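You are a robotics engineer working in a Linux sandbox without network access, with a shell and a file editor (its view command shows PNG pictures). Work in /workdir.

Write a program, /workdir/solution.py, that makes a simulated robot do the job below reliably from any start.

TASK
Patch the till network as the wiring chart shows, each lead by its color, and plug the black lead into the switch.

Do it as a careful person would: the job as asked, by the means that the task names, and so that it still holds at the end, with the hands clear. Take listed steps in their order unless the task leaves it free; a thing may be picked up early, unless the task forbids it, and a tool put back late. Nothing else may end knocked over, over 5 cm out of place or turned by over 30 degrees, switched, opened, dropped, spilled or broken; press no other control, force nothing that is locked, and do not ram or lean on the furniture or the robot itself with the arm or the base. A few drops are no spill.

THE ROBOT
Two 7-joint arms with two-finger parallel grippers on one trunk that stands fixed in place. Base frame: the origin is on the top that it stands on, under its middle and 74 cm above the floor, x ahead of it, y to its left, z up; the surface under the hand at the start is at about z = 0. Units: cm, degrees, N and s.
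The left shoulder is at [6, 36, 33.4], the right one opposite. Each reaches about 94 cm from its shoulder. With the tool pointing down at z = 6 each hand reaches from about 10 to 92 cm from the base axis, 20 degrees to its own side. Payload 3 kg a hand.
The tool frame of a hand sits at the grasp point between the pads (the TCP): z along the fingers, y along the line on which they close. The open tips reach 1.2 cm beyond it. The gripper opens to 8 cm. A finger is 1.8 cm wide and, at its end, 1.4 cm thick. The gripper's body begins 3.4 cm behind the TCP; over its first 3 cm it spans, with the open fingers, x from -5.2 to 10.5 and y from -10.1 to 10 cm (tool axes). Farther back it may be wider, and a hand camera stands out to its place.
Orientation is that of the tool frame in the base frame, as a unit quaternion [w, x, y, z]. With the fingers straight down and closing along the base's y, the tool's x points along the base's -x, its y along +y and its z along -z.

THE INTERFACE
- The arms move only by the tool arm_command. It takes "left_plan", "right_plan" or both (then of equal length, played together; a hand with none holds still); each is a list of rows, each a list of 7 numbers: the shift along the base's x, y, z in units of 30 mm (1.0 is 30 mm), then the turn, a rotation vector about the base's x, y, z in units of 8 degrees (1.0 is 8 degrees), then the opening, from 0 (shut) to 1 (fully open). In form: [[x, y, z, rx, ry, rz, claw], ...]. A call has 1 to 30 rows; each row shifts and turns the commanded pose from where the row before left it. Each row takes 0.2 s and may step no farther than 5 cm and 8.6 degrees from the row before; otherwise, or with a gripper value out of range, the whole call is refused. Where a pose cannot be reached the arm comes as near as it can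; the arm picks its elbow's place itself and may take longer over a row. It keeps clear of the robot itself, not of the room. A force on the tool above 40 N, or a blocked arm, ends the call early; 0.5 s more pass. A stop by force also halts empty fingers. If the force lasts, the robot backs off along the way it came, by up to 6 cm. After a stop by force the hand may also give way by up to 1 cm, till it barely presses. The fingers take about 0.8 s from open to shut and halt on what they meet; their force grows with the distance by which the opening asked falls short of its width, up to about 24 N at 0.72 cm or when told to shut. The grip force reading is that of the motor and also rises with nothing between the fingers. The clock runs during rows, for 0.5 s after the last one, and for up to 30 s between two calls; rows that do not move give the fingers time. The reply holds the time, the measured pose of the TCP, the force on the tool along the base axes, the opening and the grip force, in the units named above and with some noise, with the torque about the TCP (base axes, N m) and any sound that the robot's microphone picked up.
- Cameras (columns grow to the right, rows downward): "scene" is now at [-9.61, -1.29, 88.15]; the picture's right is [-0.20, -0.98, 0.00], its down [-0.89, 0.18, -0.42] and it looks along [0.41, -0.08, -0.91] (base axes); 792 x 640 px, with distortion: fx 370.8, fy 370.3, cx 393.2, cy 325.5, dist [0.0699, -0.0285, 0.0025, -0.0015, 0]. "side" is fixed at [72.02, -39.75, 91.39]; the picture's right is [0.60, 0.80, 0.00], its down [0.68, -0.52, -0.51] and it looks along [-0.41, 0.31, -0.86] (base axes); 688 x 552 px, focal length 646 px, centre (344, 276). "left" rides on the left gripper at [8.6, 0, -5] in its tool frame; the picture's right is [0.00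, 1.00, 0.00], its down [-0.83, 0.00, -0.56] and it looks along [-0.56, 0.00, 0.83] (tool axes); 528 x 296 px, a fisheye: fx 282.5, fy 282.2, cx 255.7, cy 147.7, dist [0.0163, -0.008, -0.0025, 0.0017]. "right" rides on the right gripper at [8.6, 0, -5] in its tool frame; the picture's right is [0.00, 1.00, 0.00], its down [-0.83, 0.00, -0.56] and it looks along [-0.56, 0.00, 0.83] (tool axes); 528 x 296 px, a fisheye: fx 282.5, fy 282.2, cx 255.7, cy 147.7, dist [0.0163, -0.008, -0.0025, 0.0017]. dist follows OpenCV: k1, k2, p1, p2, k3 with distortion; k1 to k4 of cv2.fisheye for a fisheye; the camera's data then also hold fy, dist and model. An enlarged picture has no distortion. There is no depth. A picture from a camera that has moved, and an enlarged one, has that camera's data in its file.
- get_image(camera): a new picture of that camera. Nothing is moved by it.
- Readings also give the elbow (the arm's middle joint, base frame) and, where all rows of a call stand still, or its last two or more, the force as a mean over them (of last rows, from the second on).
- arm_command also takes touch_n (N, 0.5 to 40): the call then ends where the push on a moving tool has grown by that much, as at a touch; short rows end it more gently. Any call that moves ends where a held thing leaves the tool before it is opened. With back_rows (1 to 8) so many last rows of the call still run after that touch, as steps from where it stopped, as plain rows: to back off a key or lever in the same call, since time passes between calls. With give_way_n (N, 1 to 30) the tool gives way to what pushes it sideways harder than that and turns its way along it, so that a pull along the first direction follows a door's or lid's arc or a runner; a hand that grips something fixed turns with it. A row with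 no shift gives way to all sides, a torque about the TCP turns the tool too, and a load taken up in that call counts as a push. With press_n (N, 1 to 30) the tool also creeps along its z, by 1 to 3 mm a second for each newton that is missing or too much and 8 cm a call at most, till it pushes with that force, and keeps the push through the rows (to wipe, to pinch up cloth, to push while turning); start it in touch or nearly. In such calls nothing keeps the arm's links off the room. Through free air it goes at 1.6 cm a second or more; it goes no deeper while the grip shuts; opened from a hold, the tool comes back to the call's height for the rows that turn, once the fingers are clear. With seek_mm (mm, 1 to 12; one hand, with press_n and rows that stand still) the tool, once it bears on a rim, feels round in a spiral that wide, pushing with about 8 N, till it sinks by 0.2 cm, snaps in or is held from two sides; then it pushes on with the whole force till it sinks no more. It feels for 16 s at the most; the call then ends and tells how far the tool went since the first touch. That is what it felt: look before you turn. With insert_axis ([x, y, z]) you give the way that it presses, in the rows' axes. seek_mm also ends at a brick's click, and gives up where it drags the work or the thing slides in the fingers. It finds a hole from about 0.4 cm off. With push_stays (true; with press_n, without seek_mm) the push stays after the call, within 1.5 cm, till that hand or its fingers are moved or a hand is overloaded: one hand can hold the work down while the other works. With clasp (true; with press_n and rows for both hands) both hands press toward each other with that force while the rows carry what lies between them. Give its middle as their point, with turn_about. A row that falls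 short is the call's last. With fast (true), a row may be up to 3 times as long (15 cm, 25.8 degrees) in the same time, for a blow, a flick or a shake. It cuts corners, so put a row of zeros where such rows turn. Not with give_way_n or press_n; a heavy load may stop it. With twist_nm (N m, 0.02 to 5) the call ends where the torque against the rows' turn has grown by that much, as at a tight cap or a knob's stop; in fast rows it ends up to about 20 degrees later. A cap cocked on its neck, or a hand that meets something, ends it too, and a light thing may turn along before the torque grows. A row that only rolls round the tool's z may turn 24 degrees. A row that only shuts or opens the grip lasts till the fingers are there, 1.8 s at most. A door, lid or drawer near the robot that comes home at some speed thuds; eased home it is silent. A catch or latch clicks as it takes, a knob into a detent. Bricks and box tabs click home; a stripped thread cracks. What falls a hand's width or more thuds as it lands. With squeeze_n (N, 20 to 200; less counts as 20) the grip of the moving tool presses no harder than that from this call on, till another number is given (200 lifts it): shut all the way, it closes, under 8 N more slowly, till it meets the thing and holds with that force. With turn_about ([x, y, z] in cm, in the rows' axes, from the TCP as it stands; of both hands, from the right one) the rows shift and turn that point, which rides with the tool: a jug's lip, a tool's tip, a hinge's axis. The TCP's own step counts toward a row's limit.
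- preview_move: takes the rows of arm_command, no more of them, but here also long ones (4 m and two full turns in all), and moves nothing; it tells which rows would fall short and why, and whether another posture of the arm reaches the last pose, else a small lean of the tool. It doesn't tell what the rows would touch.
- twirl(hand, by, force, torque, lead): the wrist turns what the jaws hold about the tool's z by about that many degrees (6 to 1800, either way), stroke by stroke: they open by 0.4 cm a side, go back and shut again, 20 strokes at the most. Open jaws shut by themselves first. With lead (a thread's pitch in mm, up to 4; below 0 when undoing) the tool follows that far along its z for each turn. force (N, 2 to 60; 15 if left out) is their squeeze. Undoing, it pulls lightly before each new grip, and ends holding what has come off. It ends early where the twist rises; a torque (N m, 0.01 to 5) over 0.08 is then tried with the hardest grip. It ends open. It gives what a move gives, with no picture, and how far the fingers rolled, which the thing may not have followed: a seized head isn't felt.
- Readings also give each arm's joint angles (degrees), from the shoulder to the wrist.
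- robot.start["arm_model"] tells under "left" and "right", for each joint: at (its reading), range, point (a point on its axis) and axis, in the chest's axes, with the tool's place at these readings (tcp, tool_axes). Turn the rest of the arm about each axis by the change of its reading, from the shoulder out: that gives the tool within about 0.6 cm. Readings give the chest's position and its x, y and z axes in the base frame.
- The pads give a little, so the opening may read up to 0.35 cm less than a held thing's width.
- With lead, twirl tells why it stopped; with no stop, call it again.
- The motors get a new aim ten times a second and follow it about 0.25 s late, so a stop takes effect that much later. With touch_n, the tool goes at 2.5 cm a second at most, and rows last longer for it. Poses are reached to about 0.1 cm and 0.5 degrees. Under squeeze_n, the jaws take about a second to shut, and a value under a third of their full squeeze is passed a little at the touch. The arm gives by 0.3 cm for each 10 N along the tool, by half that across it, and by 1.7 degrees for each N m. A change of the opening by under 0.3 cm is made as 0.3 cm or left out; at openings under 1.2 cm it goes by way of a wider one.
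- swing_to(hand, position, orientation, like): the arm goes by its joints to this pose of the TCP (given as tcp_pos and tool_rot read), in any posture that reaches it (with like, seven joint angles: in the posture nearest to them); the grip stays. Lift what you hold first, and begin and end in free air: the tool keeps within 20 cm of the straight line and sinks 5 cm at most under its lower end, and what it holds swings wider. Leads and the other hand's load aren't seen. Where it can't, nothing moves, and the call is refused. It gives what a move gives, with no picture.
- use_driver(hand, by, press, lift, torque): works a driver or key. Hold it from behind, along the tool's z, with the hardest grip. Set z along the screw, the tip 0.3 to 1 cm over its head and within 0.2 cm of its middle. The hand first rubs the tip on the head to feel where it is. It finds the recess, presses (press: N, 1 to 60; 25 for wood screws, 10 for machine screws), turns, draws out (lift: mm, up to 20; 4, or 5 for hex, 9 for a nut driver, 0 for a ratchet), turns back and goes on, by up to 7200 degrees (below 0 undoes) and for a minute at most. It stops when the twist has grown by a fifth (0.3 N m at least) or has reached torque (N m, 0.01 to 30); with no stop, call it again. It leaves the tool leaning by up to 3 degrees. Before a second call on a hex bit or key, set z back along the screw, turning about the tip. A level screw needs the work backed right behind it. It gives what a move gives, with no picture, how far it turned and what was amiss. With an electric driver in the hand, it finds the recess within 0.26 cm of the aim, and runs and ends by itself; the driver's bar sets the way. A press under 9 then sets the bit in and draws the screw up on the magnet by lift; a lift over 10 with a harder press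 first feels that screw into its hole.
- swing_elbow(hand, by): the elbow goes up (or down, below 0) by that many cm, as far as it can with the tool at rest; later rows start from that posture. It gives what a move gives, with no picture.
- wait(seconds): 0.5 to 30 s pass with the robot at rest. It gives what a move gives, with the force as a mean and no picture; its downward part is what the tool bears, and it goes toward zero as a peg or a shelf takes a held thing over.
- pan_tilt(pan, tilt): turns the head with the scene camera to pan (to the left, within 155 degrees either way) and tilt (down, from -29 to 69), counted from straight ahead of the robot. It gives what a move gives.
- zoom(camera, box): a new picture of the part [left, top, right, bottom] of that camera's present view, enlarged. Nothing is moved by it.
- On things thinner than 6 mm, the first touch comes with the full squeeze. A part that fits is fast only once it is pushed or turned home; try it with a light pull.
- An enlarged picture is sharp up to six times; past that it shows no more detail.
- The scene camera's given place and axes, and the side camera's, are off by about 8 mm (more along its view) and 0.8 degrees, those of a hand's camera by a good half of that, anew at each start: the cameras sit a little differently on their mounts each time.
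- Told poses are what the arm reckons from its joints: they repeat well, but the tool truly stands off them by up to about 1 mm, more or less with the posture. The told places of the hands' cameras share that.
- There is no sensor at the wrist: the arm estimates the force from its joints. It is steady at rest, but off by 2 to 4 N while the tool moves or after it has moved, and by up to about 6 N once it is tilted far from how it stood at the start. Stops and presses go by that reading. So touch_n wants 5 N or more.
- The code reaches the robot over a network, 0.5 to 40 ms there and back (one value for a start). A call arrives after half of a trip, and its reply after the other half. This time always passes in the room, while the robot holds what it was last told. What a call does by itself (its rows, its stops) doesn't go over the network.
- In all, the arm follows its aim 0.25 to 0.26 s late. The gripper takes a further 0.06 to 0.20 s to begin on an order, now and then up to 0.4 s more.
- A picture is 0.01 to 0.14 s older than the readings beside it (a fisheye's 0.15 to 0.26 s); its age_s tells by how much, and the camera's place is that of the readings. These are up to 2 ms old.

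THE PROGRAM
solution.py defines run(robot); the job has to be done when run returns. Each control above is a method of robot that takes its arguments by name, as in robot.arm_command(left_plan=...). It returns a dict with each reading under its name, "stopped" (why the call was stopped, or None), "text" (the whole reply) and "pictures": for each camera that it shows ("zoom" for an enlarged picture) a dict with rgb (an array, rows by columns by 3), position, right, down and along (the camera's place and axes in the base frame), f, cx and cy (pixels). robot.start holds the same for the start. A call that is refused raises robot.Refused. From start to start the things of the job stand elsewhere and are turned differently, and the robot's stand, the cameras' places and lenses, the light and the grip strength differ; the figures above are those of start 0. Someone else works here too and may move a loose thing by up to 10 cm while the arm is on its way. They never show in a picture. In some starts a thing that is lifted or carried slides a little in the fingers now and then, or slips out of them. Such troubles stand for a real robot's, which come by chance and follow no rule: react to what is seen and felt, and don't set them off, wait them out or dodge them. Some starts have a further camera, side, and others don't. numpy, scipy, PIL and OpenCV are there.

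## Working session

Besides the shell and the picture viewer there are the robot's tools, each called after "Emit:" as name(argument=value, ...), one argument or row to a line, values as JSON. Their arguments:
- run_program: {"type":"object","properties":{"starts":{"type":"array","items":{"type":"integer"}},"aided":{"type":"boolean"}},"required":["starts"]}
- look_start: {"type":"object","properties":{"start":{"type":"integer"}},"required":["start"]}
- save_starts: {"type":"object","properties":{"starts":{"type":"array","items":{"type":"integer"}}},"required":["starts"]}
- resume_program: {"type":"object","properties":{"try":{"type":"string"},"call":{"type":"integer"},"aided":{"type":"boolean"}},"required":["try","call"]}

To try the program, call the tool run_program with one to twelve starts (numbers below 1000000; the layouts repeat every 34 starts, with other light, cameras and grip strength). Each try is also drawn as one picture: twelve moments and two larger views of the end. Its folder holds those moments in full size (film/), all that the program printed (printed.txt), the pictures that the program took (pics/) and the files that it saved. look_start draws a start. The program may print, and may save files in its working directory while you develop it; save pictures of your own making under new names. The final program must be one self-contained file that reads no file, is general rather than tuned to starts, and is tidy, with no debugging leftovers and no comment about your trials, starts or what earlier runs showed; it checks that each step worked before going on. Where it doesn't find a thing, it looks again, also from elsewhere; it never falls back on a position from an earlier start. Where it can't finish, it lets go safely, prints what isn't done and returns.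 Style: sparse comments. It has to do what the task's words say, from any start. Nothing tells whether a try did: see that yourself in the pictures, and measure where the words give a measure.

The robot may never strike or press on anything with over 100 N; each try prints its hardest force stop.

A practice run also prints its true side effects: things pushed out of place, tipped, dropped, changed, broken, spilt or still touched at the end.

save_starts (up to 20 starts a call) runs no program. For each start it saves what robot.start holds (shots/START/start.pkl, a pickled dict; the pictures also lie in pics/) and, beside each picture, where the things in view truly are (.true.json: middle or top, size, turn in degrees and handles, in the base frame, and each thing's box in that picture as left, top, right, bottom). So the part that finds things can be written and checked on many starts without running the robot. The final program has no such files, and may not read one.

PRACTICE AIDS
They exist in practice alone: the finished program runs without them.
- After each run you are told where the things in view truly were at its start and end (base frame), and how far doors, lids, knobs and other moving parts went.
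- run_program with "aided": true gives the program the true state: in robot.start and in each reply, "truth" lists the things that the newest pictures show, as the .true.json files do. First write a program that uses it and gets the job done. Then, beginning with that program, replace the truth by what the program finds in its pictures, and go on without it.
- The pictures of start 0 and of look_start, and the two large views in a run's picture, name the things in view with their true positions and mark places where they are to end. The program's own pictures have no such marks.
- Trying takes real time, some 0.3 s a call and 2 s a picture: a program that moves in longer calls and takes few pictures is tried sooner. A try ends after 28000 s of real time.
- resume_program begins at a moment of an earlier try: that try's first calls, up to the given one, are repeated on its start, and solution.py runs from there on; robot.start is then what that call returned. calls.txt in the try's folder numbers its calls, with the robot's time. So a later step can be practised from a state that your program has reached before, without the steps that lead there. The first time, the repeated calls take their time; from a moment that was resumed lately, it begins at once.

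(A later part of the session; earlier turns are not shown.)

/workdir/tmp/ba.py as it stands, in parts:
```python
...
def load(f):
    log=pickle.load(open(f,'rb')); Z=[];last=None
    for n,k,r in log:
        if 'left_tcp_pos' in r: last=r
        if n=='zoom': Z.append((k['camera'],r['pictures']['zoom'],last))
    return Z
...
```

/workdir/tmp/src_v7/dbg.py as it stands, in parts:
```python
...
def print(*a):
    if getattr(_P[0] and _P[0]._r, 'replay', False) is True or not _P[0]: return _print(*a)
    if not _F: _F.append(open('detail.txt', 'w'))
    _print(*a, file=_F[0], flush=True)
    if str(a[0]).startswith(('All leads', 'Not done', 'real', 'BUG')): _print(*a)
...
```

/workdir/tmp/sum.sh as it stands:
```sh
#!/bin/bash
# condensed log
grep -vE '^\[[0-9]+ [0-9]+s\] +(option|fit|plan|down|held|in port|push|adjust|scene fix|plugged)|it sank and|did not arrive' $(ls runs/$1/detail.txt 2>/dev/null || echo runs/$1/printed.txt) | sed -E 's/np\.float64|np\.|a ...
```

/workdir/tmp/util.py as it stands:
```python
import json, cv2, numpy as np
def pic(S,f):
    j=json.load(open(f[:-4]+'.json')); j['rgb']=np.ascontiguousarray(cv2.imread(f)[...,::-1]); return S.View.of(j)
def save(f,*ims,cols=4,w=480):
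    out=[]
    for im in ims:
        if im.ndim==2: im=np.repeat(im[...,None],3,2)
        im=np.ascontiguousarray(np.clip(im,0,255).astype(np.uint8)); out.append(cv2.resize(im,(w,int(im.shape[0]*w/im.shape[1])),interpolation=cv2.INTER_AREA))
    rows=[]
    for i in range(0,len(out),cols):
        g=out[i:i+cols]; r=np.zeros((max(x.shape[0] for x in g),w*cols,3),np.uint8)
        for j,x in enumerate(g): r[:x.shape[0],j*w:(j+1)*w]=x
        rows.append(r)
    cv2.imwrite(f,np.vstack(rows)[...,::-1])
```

View /workdir/runs/029_start20/film.png

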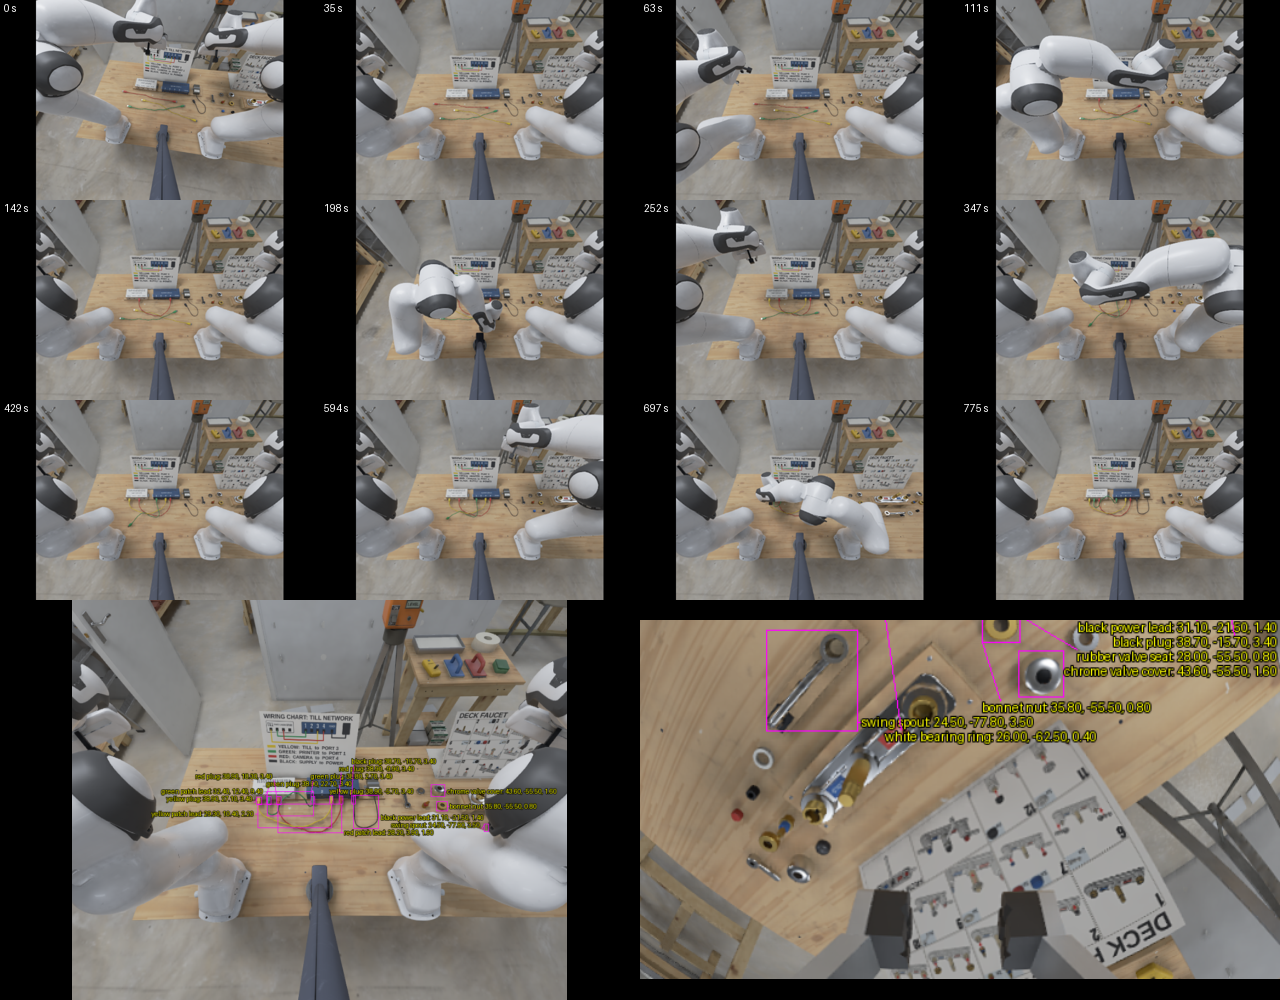

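```bash
cd /workdir && cat tmp/show.py tmp/calls.py; python3 tmp/calls.py 029_start20 228-240 | cut -c1-220; python3 tmp/calls.py 029_start20 388-416 | cut -c1-260
```

```text
import sys,pickle; sys.path.insert(0,'tmp'); sys.path.insert(0,'.')
from util import *
import solution as S
"""show.py RUN cols item... ; item = [RUN/]call[:colour]; the last zoom at or before the call"""
run=sys.argv[1]; cols=int(sys.argv[2]); ims=[]; Ls={}
for a in sys.argv[3:]:
    if '/' in a: run,a=a.split('/')
    if run not in Ls: Ls={run:pickle.load(open(f'runs/{run}/log.pkl','rb'))}
    L=Ls[run]; i,_,c=a.partition(':'); i=int(i)
    while L[i][0]!='zoom': i-=1
    im=list(L[i][2]['pictures'].values())[0]['rgb'].copy()
    if L[i][1]['camera']=='scene' and im.shape[0]>500: im=im[:int(im.shape[0]*.9)].copy()
    if c:
        m=(S.tint(im,c)>0).astype(np.uint8); cv2.drawContours(im,cv2.findContours(m,cv2.RETR_LIST,cv2.CHAIN_APPROX_NONE)[0],-1,(255,0,255),1)
    cv2.putText(im,f'{run.split("start")[1]}/{i}',(5,25),0,0.9,(255,255,255),2); ims.append(im)
save('tmp/a.png',*ims,cols=cols,w=1560//cols)
import sys,pickle,numpy as np
L=pickle.load(open(f'runs/{sys.argv[1]}/log.pkl','rb'))
for rng in sys.argv[2:]:
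    a,_,b=rng.partition('-')
    for i in range(int(a),int(b or a)+1):
        n,k,r=L[i]
        if isinstance(r,str): print(i,n,'REFUSED',r); continue
        if n=='preview_move': print(i,n,len(list(k.values())[0]),r['text'].replace('\n',' | ')[:520]); continue
        if n=='zoom': print(i,n,k['camera']); continue
        h=k.get('hand') or ('left' if 'left_plan' in k else 'right')
        print(i,n,h,{x:y for x,y in k.items() if 'plan' not in x and x not in('hand','position','orientation','like','insert_axis')},r.get(h+'_tcp_pos'),r.get(h+'_contact_force'),np.round(r.get(h+'_joint angles',[])).astype(int).tolist(),str(r.get('stopped'))[:150])
    print()
228 zoom scene
229 swing_to right {} [52.81, -24.52, 35.5] [0.0, -1.2, -0.7] [12, -12, 1, 129, 0, 64, -34] None
230 swing_to right {} [25.92, 16.69, 33.0] [-0.8, -1.9, 0.2] [55, 3, 15, 116, -1, 62, -67] None
231 preview_move 6 every row is in reach
232 arm_command right {} [23.89, 18.66, 13.23] [-0.2, -1.6, -1.1] [57, 22, 15, 122, -9, 37, -58] None
233 zoom right
234 arm_command right {} [23.94, 18.72, 7.26] [-0.9, -0.9, 0.4] [60, 29, 11, 121, -11, 30, -57] None
235 zoom right
236 arm_command right {} [25.86, 16.69, 32.98] [0.2, -1.5, -0.4] [52, 3, 18, 116, -1, 62, -66] None
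237 swing_to right {} [52.82, -24.47, 35.54] [0.6, -1.2, -1.3] [16, -12, -2, 129, 0, 64, -33] None
238 swing_to right {} [35.69, -62.72, 37.99] [-0.6, -0.1, -0.9] [-41, -28, -1, 140, -1, 68, 0] None
239 zoom scene
240 swing_to right {} [52.1, -24.31, 35.49] [0.0, -2.1, 0.4] [14, -13, 1, 130, 0, 63, -36] None

388 swing_to right {} [55.57, -24.61, 35.45] [-0.7, -1.6, -0.7] [15, -8, -2, 124, 0, 64, -26] None
389 swing_to right {} [35.7, -62.81, 37.93] [-1.0, -0.1, -1.3] [-41, -28, -1, 140, 0, 68, 0] None
390 zoom scene
391 swing_to left {} [47.24, 32.3, 35.54] [0.7, 3.0, -2.8] [4, -24, 1, 140, 0, 64, 30] None
392 swing_to left {} [32.3, 2.1, 33.02] [0.4, 1.6, -1.8] [52, -20, 0, 141, 0, 60, 61] None
393 preview_move 6 every row is in reach
394 arm_command left {} [32.3, 2.18, 13.28] [1.1, 1.1, -0.7] [50, 2, 2, 151, 0, 26, 60] None
395 zoom left
396 preview_move 4 every row is in reach
397 arm_command left {} [32.33, 2.15, 7.25] [-0.4, 0.1, 0.5] [50, 13, 2, 150, -1, 16, 61] None
398 zoom left
399 preview_move 3 every row is in reach
400 arm_command left {} [32.34, 2.21, 4.24] [1.8, 2.0, -0.9] [50, 19, 1, 149, -2, 12, 60] None
401 arm_command left {'touch_n': 12} [32.25, 2.17, 1.28] [-0.3, 1.6, 4.7] [51, 24, 1, 148, -2, 8, 61] None
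402 arm_command left {} [32.25, 2.17, 1.28] [0.7, 2.3, 0.5] [51, 24, 1, 148, -2, 8, 61] None
403 preview_move 4 every row is in reach
404 arm_command left {'touch_n': 10} [33.07, 0.82, 2.93] [0.3, 4.1, -4.4] [55, 22, -2, 146, 5, 12, 76] None
405 arm_command left {} [33.1, 0.77, 2.91] [0.9, 1.8, -3.3] [55, 22, -2, 146, 5, 12, 76] None
406 arm_command left {'touch_n': 10} [33.1, 0.81, 4.14] [3.6, 1.7, -5.5] [56, 20, -2, 146, 5, 14, 76] None
407 arm_command left {} [33.08, 0.74, 4.21] [1.9, 0.7, -3.5] [56, 20, -2, 146, 5, 14, 77] None
408 arm_command left {'touch_n': 10} [33.11, 0.78, 12.12] [1.3, 2.3, -6.8] [57, 6, -4, 148, 1, 26, 79] None
409 arm_command left {} [33.25, 1.17, 18.36] [2.8, 1.5, -9.8] [56, -4, -4, 148, -1, 35, 80] stopped in row 6 (left hand): the force on the tool passed its limit at 48 N (the readings are from after the stop); the commanded pose is now the mea
410 arm_command left {} [33.47, 1.56, 19.26] [2.0, 1.6, -13.5] [55, -5, -4, 148, -1, 37, 79] stopped in row 5 (left hand): the force on the tool passed its limit at 55 N (the readings are from after the stop); the commanded pose is now the mea
411 arm_command left {} [33.73, 1.68, 19.67] [3.2, 1.6, -15.8] [54, -6, -3, 148, -1, 37, 79] stopped in row 5 (left hand): the force on the tool passed its limit at 48 N (the readings are from after the stop); the commanded pose is now the mea
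412 arm_command left {} [35.74, -2.05, 22.29] [2.7, 1.1, 1.8] [53, -2, -1, 139, 0, 43, 79] stopped in row 5 (left hand): the force on the tool passed its limit at 53 N (the readings are from after the stop); the commanded pose is now the mea
413 swing_to left {} [35.8, -2.09, 33.09] [-0.7, 1.8, -2.2] [52, -11, 0, 131, 0, 60, 79] None
414 swing_to left {} [50.03, 32.18, 35.53] [0.9, 0.0, -1.6] [5, -19, 0, 136, 0, 64, 40] None
415 swing_to left {} [35.69, 62.8, 38.03] [2.7, 0.8, -0.6] [-41, -28, -1, 140, -1, 68, 0] None
416 zoom scene
```

```bash
cd /workdir && python3 tmp/show.py 029_start20 3 228 233:green 235:green 343 350:green 390 395 398 416 && python3 - <<'E'
import pickle
L=pickle.load(open('/workdir/runs/029_start20/log.pkl','rb'))
for i in (409,410,412): print(L[i][2]['text'][:700],'\n')
E
```

```text
time_s: 647.6
left_tcp_pos: [33.25, 1.17, 18.36]
left_tool_rot: [0.004, -0.237, 0.972, -0.004]
left_contact_force: [2.8, 1.5, -9.8]
left_torque: [-0.3, -0.02, -0.03]
left_gripper_width: 4.98
left_grasp_force: 0.2
left_joint angles: [55.7, -3.7, -3.7, 148.2, -0.8, 34.8, 80.0]
left_elbow: [9.89, 31.21, 65.5]
right_tcp_pos: [35.74, -62.79, 37.93]
right_tool_rot: [0.002, 0.358, 0.934, -0.001]
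right_contact_force: [-1.2, -0.5, -1.5]
right_torque: [-0.05, -0.08, 0.01]
right_gripper_width: 2.02
right_grasp_force: 0.0
right_joint angles: [-40.9, -28.0, -1.0, 139.8, -0.5, 68.1, 0.4]
right_elbow: [0.19, -31.11, 65.19]
left joints allow a turn about the tool's z of: [290.0, -40.0]
chest position: [0.01 

time_s: 650.0
left_tcp_pos: [33.47, 1.56, 19.26]
left_tool_rot: [0.001, -0.236, 0.972, 0.0]
left_contact_force: [2.0, 1.6, -13.5]
left_torque: [-0.41, -0.5, -0.1]
left_gripper_width: 4.96
left_grasp_force: 0.2
left_joint angles: [54.9, -5.0, -3.5, 147.8, -0.7, 37.1, 79.3]
left_elbow: [9.5, 31.82, 65.6]
right_tcp_pos: [35.74, -62.79, 37.93]
right_tool_rot: [0.002, 0.358, 0.934, -0.001]
right_contact_force: [-1.5, -1.6, -0.6]
right_torque: [-0.01, -0.11, 0.12]
right_gripper_width: 2.02
right_grasp_force: 0.2
right_joint angles: [-40.9, -28.0, -1.0, 139.8, -0.5, 68.1, 0.4]
right_elbow: [0.19, -31.11, 65.19]
left joints allow a turn about the tool's z of: [290.0, -40.0]
chest position: [0.01, -0 

time_s: 653.1
left_tcp_pos: [35.74, -2.05, 22.29]
left_tool_rot: [0.0, -0.236, 0.972, -0.002]
left_contact_force: [2.7, 1.1, 1.8]
left_torque: [-0.15, 0.27, -0.02]
left_gripper_width: 4.98
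left_grasp_force: 0.1
left_joint angles: [53.3, -2.0, -1.3, 138.8, -0.1, 43.1, 79.4]
left_elbow: [10.4, 30.39, 65.31]
right_tcp_pos: [35.76, -62.71, 37.96]
right_tool_rot: [0.002, 0.358, 0.934, -0.001]
right_contact_force: [-1.5, -1.7, 0.3]
right_torque: [0.29, -0.16, 0.04]
right_gripper_width: 2.02
right_grasp_force: 0.0
right_joint angles: [-40.9, -28.1, -0.9, 139.8, -0.5, 68.1, 0.5]
right_elbow: [0.19, -31.11, 65.19]
left joints allow a turn about the tool's z of: [280.0, -40.0]
chest position: [-0.01,  
```

View /workdir/tmp/a.png

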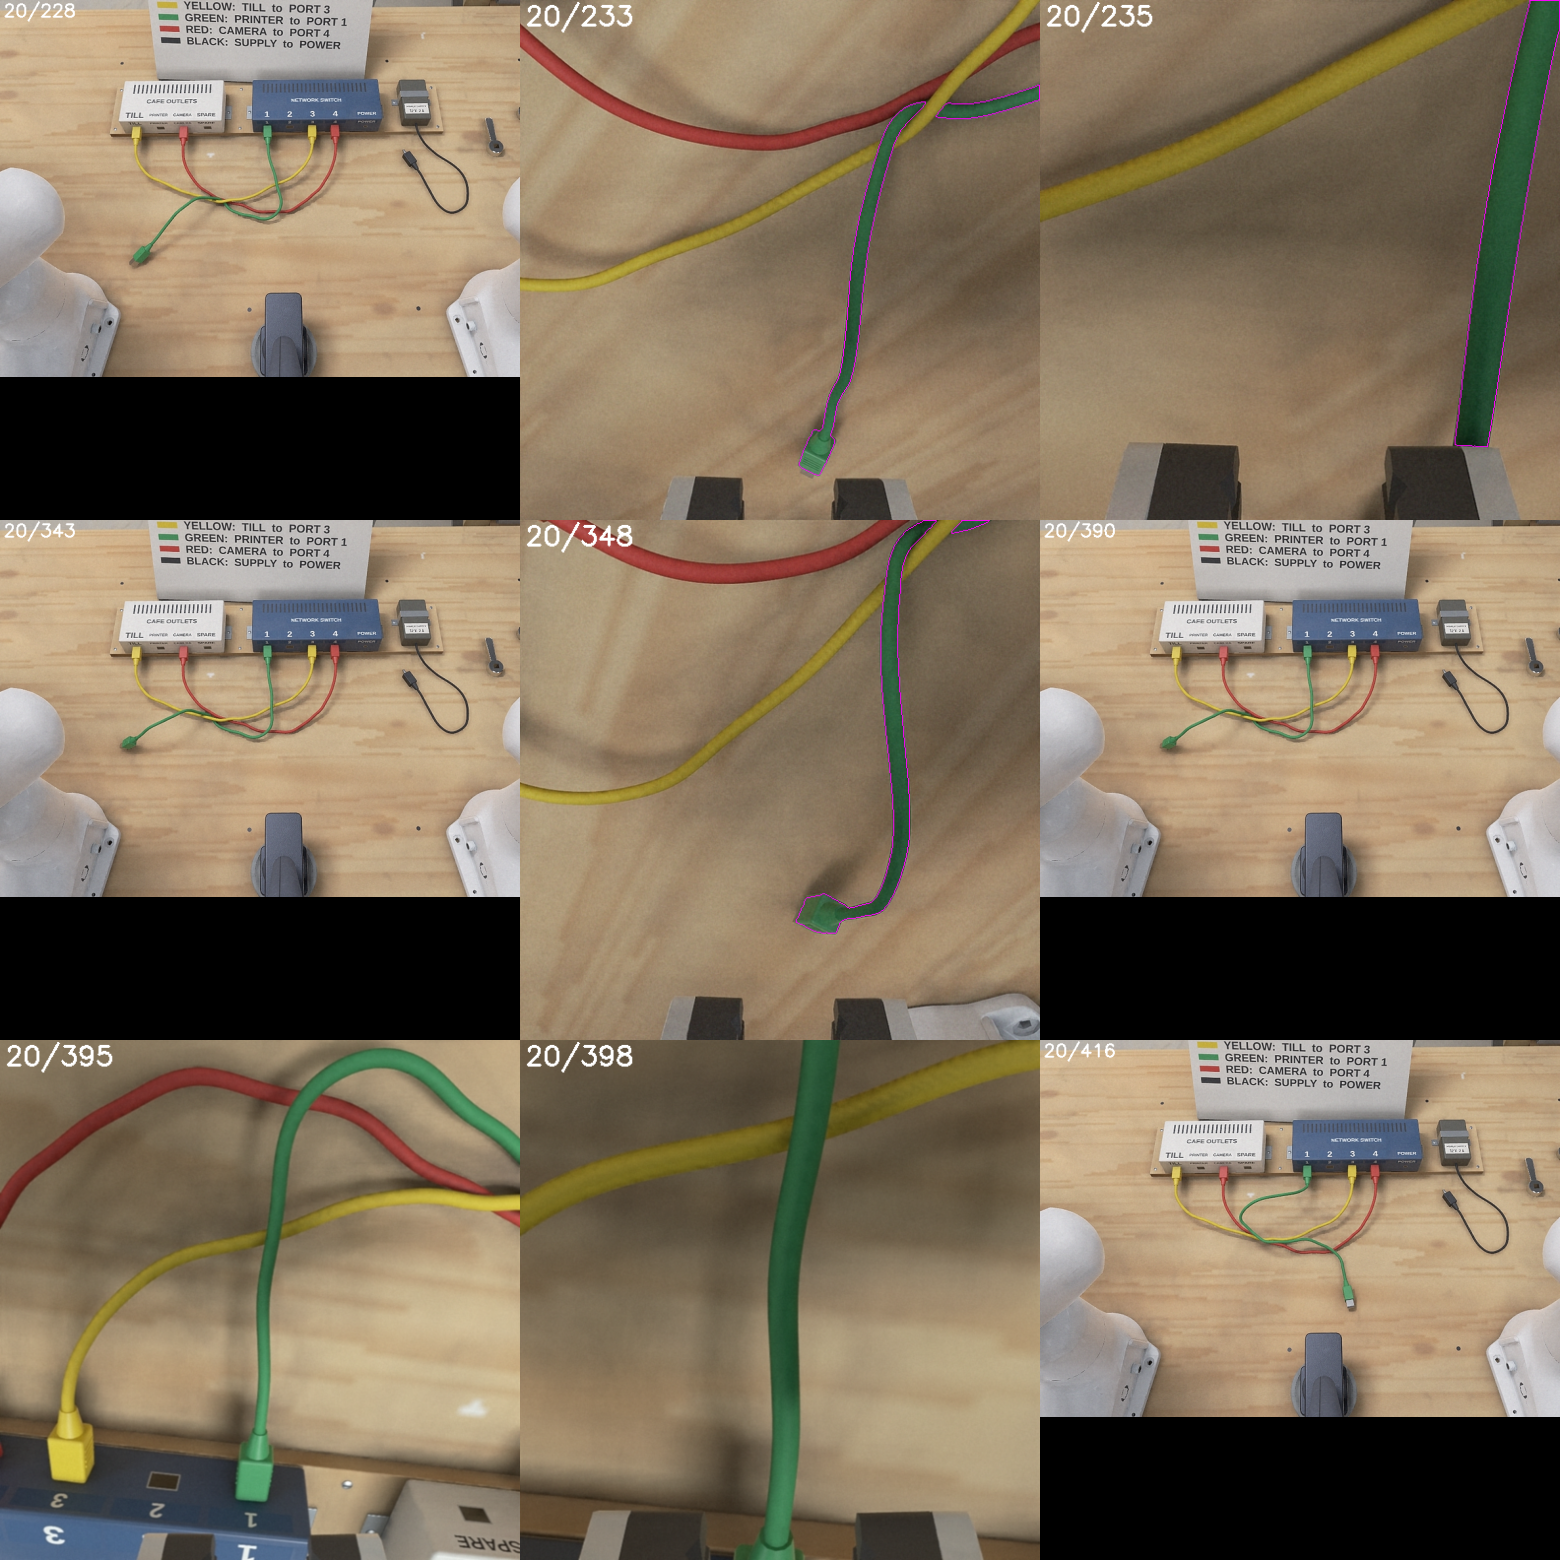

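```bash
cd /workdir && for r in runs/029_*; do echo "$r: $(grep -c ' DO ' $r/detail.txt) DO; $(grep ' DO ' $r/detail.txt | awk '{print $6}' | sort | uniq -c | tr -s ' \n' ' ')"; done; echo; cat runs/029_*/detail.txt runs/024_*/detail.txt | grep -E 'looking again' | sed -E 's/(yellow|green|red|black)/C/; s/(left|right)/S/; s/row [0-9]+/row/' | cut -c1-110 | sort | uniq -c | sort -rn; echo; grep -H thud runs/029_*/detail.txt runs/024_*/detail.txt | cut -c1-150; echo; grep -H 'width 0\.[0-2]' runs/029_*/detail.txt runs/024_*/detail.txt | cut -c1-150; cat runs/029_*/detail.txt runs/024_*/detail.txt | grep -cE 'width 0\.[3-7]'
```

```text
runs/029_start20: 25 DO;  12 cable 11 plug 2 turn 
runs/029_start21: 13 DO;  3 cable 10 plug 
runs/029_start22: 9 DO;  1 cable 7 plug 1 slide 
runs/029_start23: 9 DO;  2 cable 7 plug 
runs/029_start25: 9 DO;  2 cable 7 plug 
runs/029_start26: 19 DO;  5 cable 11 plug 3 slide 
runs/029_start28: 9 DO;  9 plug 
runs/029_start30: 10 DO;  2 cable 8 plug 
runs/029_start31: 10 DO;  2 cable 8 plug 
runs/029_start32: 8 DO;  1 cable 7 plug 
runs/029_start33: 9 DO;  9 plug 
runs/029_start7: 11 DO;  3 cable 8 plug 

    141 the S arm cannot rise; looking again
     84 no way is seen to take a lead (C); looking again
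     35 the C cable is no longer there; looking again
     15 the C lead cannot be taken that way; looking again
     11 the C plug is no longer there; looking again
      7 the C plug lies on its side; looking again
      4 the fingers did not get down to the C lead; looking again
      4 the C plug does not go into PORT 3; looking again
      3 the S arm cannot get there; looking again
      2 the S arm did not arrive (stopped in row (left hand): the held thing left the tool; the commanded pose is now 
      2 the C plug does not go into TILL; looking again
      2 the C plug does not go into PRINTER; looking again
      1 the fingers did not close on the C lead alone; looking again
      1 the S arm did not arrive (stopped in row (right hand): the held thing left the tool; the commanded pose is now
      1 the S arm did not arrive (stopped in row (right hand): the force on the tool changed by as much as was asked; 
      1 the S arm did not arrive (stopped in row (left hand): the arm was blocked (arm near the robot's body); the com
      1 it found no way there; nothing moved; looking again

runs/029_start20/detail.txt:   # 214 None ['heard: thud']
runs/029_start20/detail.txt:   # 412 stopped in row 5 (left hand): the force on the tool passed its limit at 53 N (the readings are from after the  ['
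runs/024_start13/detail.txt:   # 484 None ['heard: thud']
runs/024_start13/detail.txt:   # 600 None ['heard: thud']
runs/024_start13/detail.txt:   # 622 None ['heard: thud']

runs/029_start20/detail.txt:[402 636s]    width 0.0
runs/024_start12/detail.txt:[287 423s]    width 0.23
runs/024_start12/detail.txt:[337 502s]    width 0.23
runs/024_start13/detail.txt:[417 708s]    width 0.0
runs/024_start13/detail.txt:[476 800s]    width 0.0
runs/024_start13/detail.txt:[511 853s]    width 0.0
runs/024_start13/detail.txt:[545 905s]    width 0.0
runs/024_start13/detail.txt:[592 972s]    width 0.0
runs/024_start13/detail.txt:[614 1006s]    width 0.0
runs/024_start13/detail.txt:[692 1183s]    width 0.0
56
```

```bash
cd /workdir && tmp/sum.sh 029_start26 150; tmp/sum.sh 029_start21 150;  tmp/sum.sh 029_start30 150
```

```text
[44 56s] DO yellow 0 plug right [-12. 5. 1. 101. 7. 0.] True
[56 74s] width 1.41
[65 92s] depth 0.575 pitch 0 False [ 1.07 0.03 0.18 -0.6 -0.66 -0.83]
[74 121s] depth 0.023 pitch 0 False [ 0.52 -0.08 0.29 0.43 -0.37 0.31]
[80 139s] depth 0.515 pitch 0 False [ 1.02 0.02 -0.06 -0.69 -1.06 0.08]
the yellow plug does not go into TILL
[91 162s] DO yellow 0 cable right [-15. -5. 1. 105. 0. 0.] False
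[103 179s] width 0.36
[104 181s] destinations 0 200 [-13. -2. 79.] 6.5 0.80
[115 203s] DO yellow 0 plug right [-14. -4. 1. 80. 0. 0.] True
[127 220s] width 1.41
[136 236s] depth 1.17 pitch 0 False [ 1.67 -0.05 -0.02 -0.07 -0.65 -0.06]
 # 137 None ['heard: snap']
[144 250s] DO yellow 6 plug left [ -6. -39. 2. -66. 7. 9.] True
[155 266s] width 1.41
[164 281s] depth 1.355 pitch 0 True [ 1.86 -0.01 0.03 -0.19 -1.69 0.38]
[169 289s] DO red 7 plug left [-14. -44. 1. -88. 0. 0.] True
[181 304s] width 1.41
[190 321s] depth 1.458 pitch 0 True [ 1.96 -0.03 -0.05 -0.55 0. 0.91]
[205 351s] DO red 2 slide right [-9. -6. 1. 0. 0. 0.] False
the red lead cannot be taken that way
[227 392s] DO green 1 plug right [-28. -6. 2. 102. 14. 0.] True
[239 408s] width 1.41
[248 434s] depth 0.344 pitch 0 False [ 0.84 -0.26 0.43 2.39 -2.52 -0.97]
[254 444s] depth 1.198 pitch 0 True [ 1.7 -0.09 0.35 0.08 -2.77 0.22]
[269 475s] DO green 4 plug left [-19. -41. 1. -85. 0. 0.] True
[281 488s] width 1.41
[290 509s] depth 1.402 pitch 0 True [ 1.9 -0.01 -0.04 -0.24 -0.91 0.25]
[305 537s] DO red 2 plug right [-6. -0. 2. 64. 0. -9.] True
 # 316  7 (right hand): the force on the tool changed by as much as was asked []
 # 317  4 (right hand): the force on the tool changed by as much as was asked []
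the fingers did not get down to the red lead
[331 579s] DO red 2 slide right [-10. -7. 1. 20. 15. 0.] False
the red lead cannot be taken that way
[353 617s] DO red 2 slide right [-10. -7. 1. 20. 15. 0.] False
the red lead cannot be taken that way
[376 656s] DO red 2 cable right [-11. -12. 1. 73. 0. 0.] False
 # 387  7 (right hand): the force on the tool changed by as much as was asked []
the fingers did not get down to the red lead
[402 695s] DO red 2 cable right [-13. -20. 1. 66. 0. 0.] False
[414 709s] width 0.42
[414 709s] pulls [[-18.08 -32.09 2.96 96.83 0. 0. ]]
 # 416  11 (right hand): the force on the tool changed by as much as was asked []
 # 420  9 (right hand): the force on the tool changed by as much as was asked []
 # 421  7 (right hand): the force on the tool changed by as much as was asked []
[426 735s] DO red 2 cable right [-15. -28. 1. 97. 0. 0.] False
[438 749s] width 0.33
[438 749s] pulls [[ -9.62 -47.5 2.96 162.63 0. 0. ]]
[449 773s] DO red 2 plug left [-13. -22. 2. 30. 0. 0.] True
[460 787s] width 1.41
 # 461  5 (left hand): the held thing left the tool []
[466 797s] DO red 2 plug right [-13. -22. 2. 37. 0. 0.] True
the red lead cannot be taken that way
[478 815s] DO red 2 cable right [-18. -27. 1. 51. 0. 0.] False
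[490 830s] width 0.36
[491 832s] destinations 0 200 [ -7. -16. 7.] 5.2 0.88
[502 854s] DO red 2 plug right [-11. -13. 2. 50. 0. 0.] True
[514 869s] width 1.38
[523 888s] depth 1.117 pitch 0 False [ 1.62 -0.16 0.09 1.78 -4.28 1.99]
 # 525 None ['heard: snap']
[551 918s] DO black 8 plug left [ -6. -48. 1. 27. 0. 0.] True
[563 933s] width 1.41
[572 951s] depth 1.037 pitch 0 True [ 1.54 -0. -0. -0.36 -1.42 0.65]
All leads are plugged in as the chart shows.
real 1076 cpu 71 calls 600
[45 58s] DO yellow 6 plug left [-13. -45. 1. -95. 7. 0.] True
[57 75s] width 1.42
[66 92s] depth 1.318 pitch 0 True [ 1.82 0.01 0.01 -0.31 -1.86 0.79]
[71 101s] DO yellow 0 cable right [-10. -15. 1. 56. 0. 0.] False
[83 116s] width 0.41
[83 116s] pulls [[-17.31 -25.05 2.96 84.74 0. 0. ]]
[93 137s] DO yellow 0 plug right [-9. -9. 2. 39. 0. 0.] True
[105 152s] width 1.42
[114 167s] depth 1.281 pitch 0 True [ 1.78 0.02 0.07 0.29 -1.6 -0.39]
[119 175s] DO red 7 plug left [ -4. -41. 2. -86. 0. 13.] True
[131 190s] width 1.42
[140 206s] depth 1.323 pitch 0 True [ 1.82 0. 0.09 -0.58 -2.19 0.91]
[145 214s] DO red 2 plug right [-10. 1. 2. 72. 14. -5.] True
the red lead cannot be taken that way
[156 232s] DO red 2 cable left [ -14. -28. 1. -250. 0. 0.] False
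[168 247s] width 0.41
[168 247s] pulls [[ -8.2 -47.31 2.96 -176.62 0. 0. ]]
[179 272s] DO red 2 plug left [ -19. -21. 2. -119. 0. 0.] False
[191 288s] width 1.42
[192 290s] destinations 0 200 [ -17. -20. -179.] 25.3 0.77
[203 313s] DO red 2 plug right [-16. -11. 2. 105. 0. 0.] True
[215 327s] width 1.42
[224 342s] depth 1.379 pitch 0 True [ 1.88 -0.02 0.06 0.15 -1.81 -0.77]
[229 351s] DO green 1 cable right [-18. -8. 1. 83. 0. 0.] False
[241 365s] width 0.38
[242 367s] destinations 0 200 [-15. -4. 79.] 6.2 0.77
[253 388s] DO green 1 plug right [-15. -5. 1. 77. 0. 0.] True
[265 402s] width 1.44
[274 418s] depth 1.331 pitch 0 True [ 1.83 -0.04 0.05 -0.13 -1.15 -0.59]
[279 426s] DO green 4 plug left [-24. -40. 2. -99. 14. 0.] True
[291 440s] width 1.44
[300 462s] depth 1.32 pitch 0 True [ 1.82 0.03 0.05 -0.2 -1.18 0.56]
[330 502s] DO black 8 plug left [ -8. -53. 1. 27. -10. 0.] True
[342 518s] width 1.44
[351 536s] depth 0.372 pitch 6 False [ 0.87 0.01 0.17 -1. -1.57 0.26]
[355 540s] destinations 0 200 [ -5. -48. 6.] 3.2 0.89
[366 561s] DO black 8 plug left [ -6. -48. 1. 2. 0. 0.] True
[378 576s] width 1.42
[387 596s] depth 0.565 pitch 0 False [ 1.06 0.14 0.03 -1.8 -0.58 0.94]
 # 388 None ['heard: snap']
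All leads are plugged in as the chart shows.
real 749 cpu 43 calls 418
[44 56s] DO red 7 plug left [-10. -41. 2. -91. 0. 5.] True
[56 71s] width 1.43
[65 86s] depth 0.678 pitch 0 False [ 1.18 0.02 0.14 -0.23 -0.73 0.14]
 # 66 None ['heard: snap']
[73 101s] DO red 2 cable right [-11. -4. 1. 71. 0. 0.] False
[85 120s] width 0.38
[86 122s] destinations 0 200 [ -5. -10. 12.] 6.5 0.93
[97 144s] DO red 2 plug right [-8. -8. 2. 37. 14. 0.] True
[109 161s] width 1.43
[118 181s] depth 0.561 pitch 0 False [ 1.06 0.02 0.44 -1.26 -1.69 -0.49]
[127 199s] depth 1.08 pitch 0 True [ 1.58 0. 0.5 0.03 -2.83 -0.05]
[132 208s] DO yellow 6 plug left [-14. -49. 1. -79. 0. 0.] True
[144 223s] width 1.43
[153 246s] depth 0.504 pitch 0 False [ 1. -0.01 0.39 -1.05 -0.58 -0.38]
[159 269s] depth -0.054 pitch 0 False [ 0.45 -0.35 -0.2 0.1 -0.57 1.88]
[165 283s] depth 0.555 pitch 0 False [ 1.06 -0.07 -0.05 -0.2 -0.74 -0.73]
the yellow plug does not go into PORT 3
[179 310s] DO yellow 6 plug left [-12. -33. 2. -3. 0. 0.] True
[191 325s] width 1.43
[200 341s] depth 1.321 pitch 9 False [ 1.82 -0.01 0.06 -0.2 -2.17 1.12]
 # 213 None ['heard: snap']
[220 372s] DO yellow 0 cable right [-22. -17. 1. 106. 0. 0.] False
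[232 387s] width 0.36
[233 389s] destinations 0 200 [-23. -18. 103.] 9.7 1.00
[244 416s] DO yellow 0 plug right [-34. -15. 2. 115. 14. 0.] True
[256 434s] width 1.41
[266 462s] depth 1.23 pitch 0 True [ 1.73 -0.05 0.13 0.18 -2.38 1.97]
[271 472s] DO green 1 plug right [-14. -10. 1. 90. 0. 0.] True
[283 486s] width 1.43
[292 502s] depth 1.37 pitch 0 True [ 1.87 -0.05 0.05 0.06 -0.49 -0.24]
[297 510s] DO green 4 plug left [-19. -41. 1. -90. 0. 0.] True
[309 524s] width 1.43
[318 545s] depth 1.232 pitch 0 True [ 1.73 -0.02 0.08 -0.02 -1.75 -0.18]
[343 571s] DO black 8 plug left [ -6. -53. 1. 15. 0. 0.] True
[355 585s] width 1.41
[364 603s] depth 0.962 pitch 0 True [ 1.46 0.03 0.06 -0.21 -1.48 0.78]
All leads are plugged in as the chart shows.
real 820 cpu 38 calls 392
```

```bash
cd /workdir && python3 tmp/calls.py 029_start20 204-217 | cut -c1-200;  python3 tmp/calls.py 029_start26 413-426 | cut -c1-220; python3 tmp/show.py 029_start20 3 193 201 217 029_start26/205 212 402 410 426 449
```

```text
204 arm_command right {'touch_n': 12} [26.0, 26.0, 1.26] [0.2, -0.6, 0.9] [61, 47, 12, 101, -15, 34, -28] None
205 arm_command right {} [25.89, 25.91, 1.25] [-0.6, -1.9, 1.8] [61, 46, 12, 101, -15, 34, -28] None
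206 arm_command right {} [25.93, 25.93, 6.51] [0.1, -1.0, -1.2] [61, 40, 12, 103, -12, 38, -30] None
207 preview_move 12 every row is in reach
208 arm_command right {'touch_n': 15.0} [19.42, 7.88, 6.5] [0.2, -0.9, 1.1] [64, 18, 8, 144, -8, 18, 0] None
209 arm_command right {'touch_n': 12} [19.41, 7.94, 1.59] [-0.8, -0.6, 0.7] [66, 26, 5, 142, -11, 12, 2] None
210 arm_command right {} [19.41, 7.94, 1.59] [-0.7, -0.8, 0.9] [66, 26, 5, 142, -11, 12, 2] None
211 arm_command right {'touch_n': 10} [19.43, 7.96, 2.87] [0.0, -0.1, -1.8] [65, 24, 6, 143, -11, 14, 2] None
212 arm_command right {} [19.42, 7.96, 2.87] [-0.3, -0.3, -1.5] [65, 24, 6, 143, -11, 14, 2] None
213 arm_command right {'touch_n': 10} [19.39, 7.89, 10.94] [-1.3, -1.4, -2.2] [61, 10, 11, 145, -5, 25, -3] None
214 arm_command right {} [19.4, 7.87, 33.07] [-0.2, -0.4, -1.3] [63, -15, 10, 136, 3, 60, -9] None
215 swing_to right {} [47.41, -24.46, 35.48] [0.8, -0.1, -1.0] [16, -22, 0, 138, 0, 63, -3] None
216 swing_to right {} [35.68, -62.74, 38.03] [0.1, -0.3, -1.0] [-41, -28, -1, 140, 0, 68, 0] None
217 zoom scene

413 arm_command right {'touch_n': 12} [25.86, 6.24, 1.25] [0.4, -0.3, -2.0] [63, 27, 1, 141, -2, 12, -3] None
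414 arm_command right {} [25.86, 6.22, 1.26] [-0.5, 0.7, -1.6] [63, 27, 1, 141, -2, 12, -2] None
415 preview_move 7 every row is in reach
416 arm_command right {'touch_n': 10} [25.12, 4.53, 3.08] [1.1, 6.3, -0.7] [62, 22, 2, 146, -4, 12, -7] stopped in row 11 (right hand): the force on the tool changed by as much as was asked; the commanded pose now lies o
417 arm_command right {} [25.17, 4.64, 3.14] [1.4, 2.2, -0.7] [62, 22, 2, 145, -5, 12, -7] None
418 arm_command right {'touch_n': 10} [25.11, 4.32, 4.22] [2.7, -0.6, -0.5] [61, 20, 3, 146, -4, 14, -8] None
419 arm_command right {} [25.15, 4.33, 4.21] [3.5, -0.5, 0.0] [61, 20, 3, 146, -4, 14, -8] None
420 arm_command right {'touch_n': 10} [25.52, 4.22, 10.64] [4.5, 1.4, -3.3] [59, 9, 5, 148, -3, 23, -8] stopped in row 9 (right hand): the force on the tool changed by as much as was asked; the commanded pose now lies on
421 arm_command right {'touch_n': 10} [23.79, 4.96, 5.54] [8.7, -1.3, -1.5] [62, 18, 4, 147, -6, 14, -3] stopped in row 7 (right hand): the force on the tool changed by as much as was asked; the commanded pose now lies o
422 arm_command right {'touch_n': 10} [27.26, 3.87, 12.36] [-0.5, 0.7, 0.1] [54, 7, 8, 147, -1, 26, -12] None
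423 arm_command right {} [27.22, 3.9, 33.05] [-0.8, 0.2, 0.6] [53, -16, 9, 136, 3, 60, -15] None
424 swing_to right {} [48.0, -28.73, 35.49] [1.2, -0.6, -2.4] [10, -22, 0, 138, 0, 64, -7] None
425 swing_to right {} [35.71, -62.82, 37.99] [-0.3, -0.2, -1.4] [-41, -28, -1, 140, 0, 68, 0] None
426 zoom scene
```

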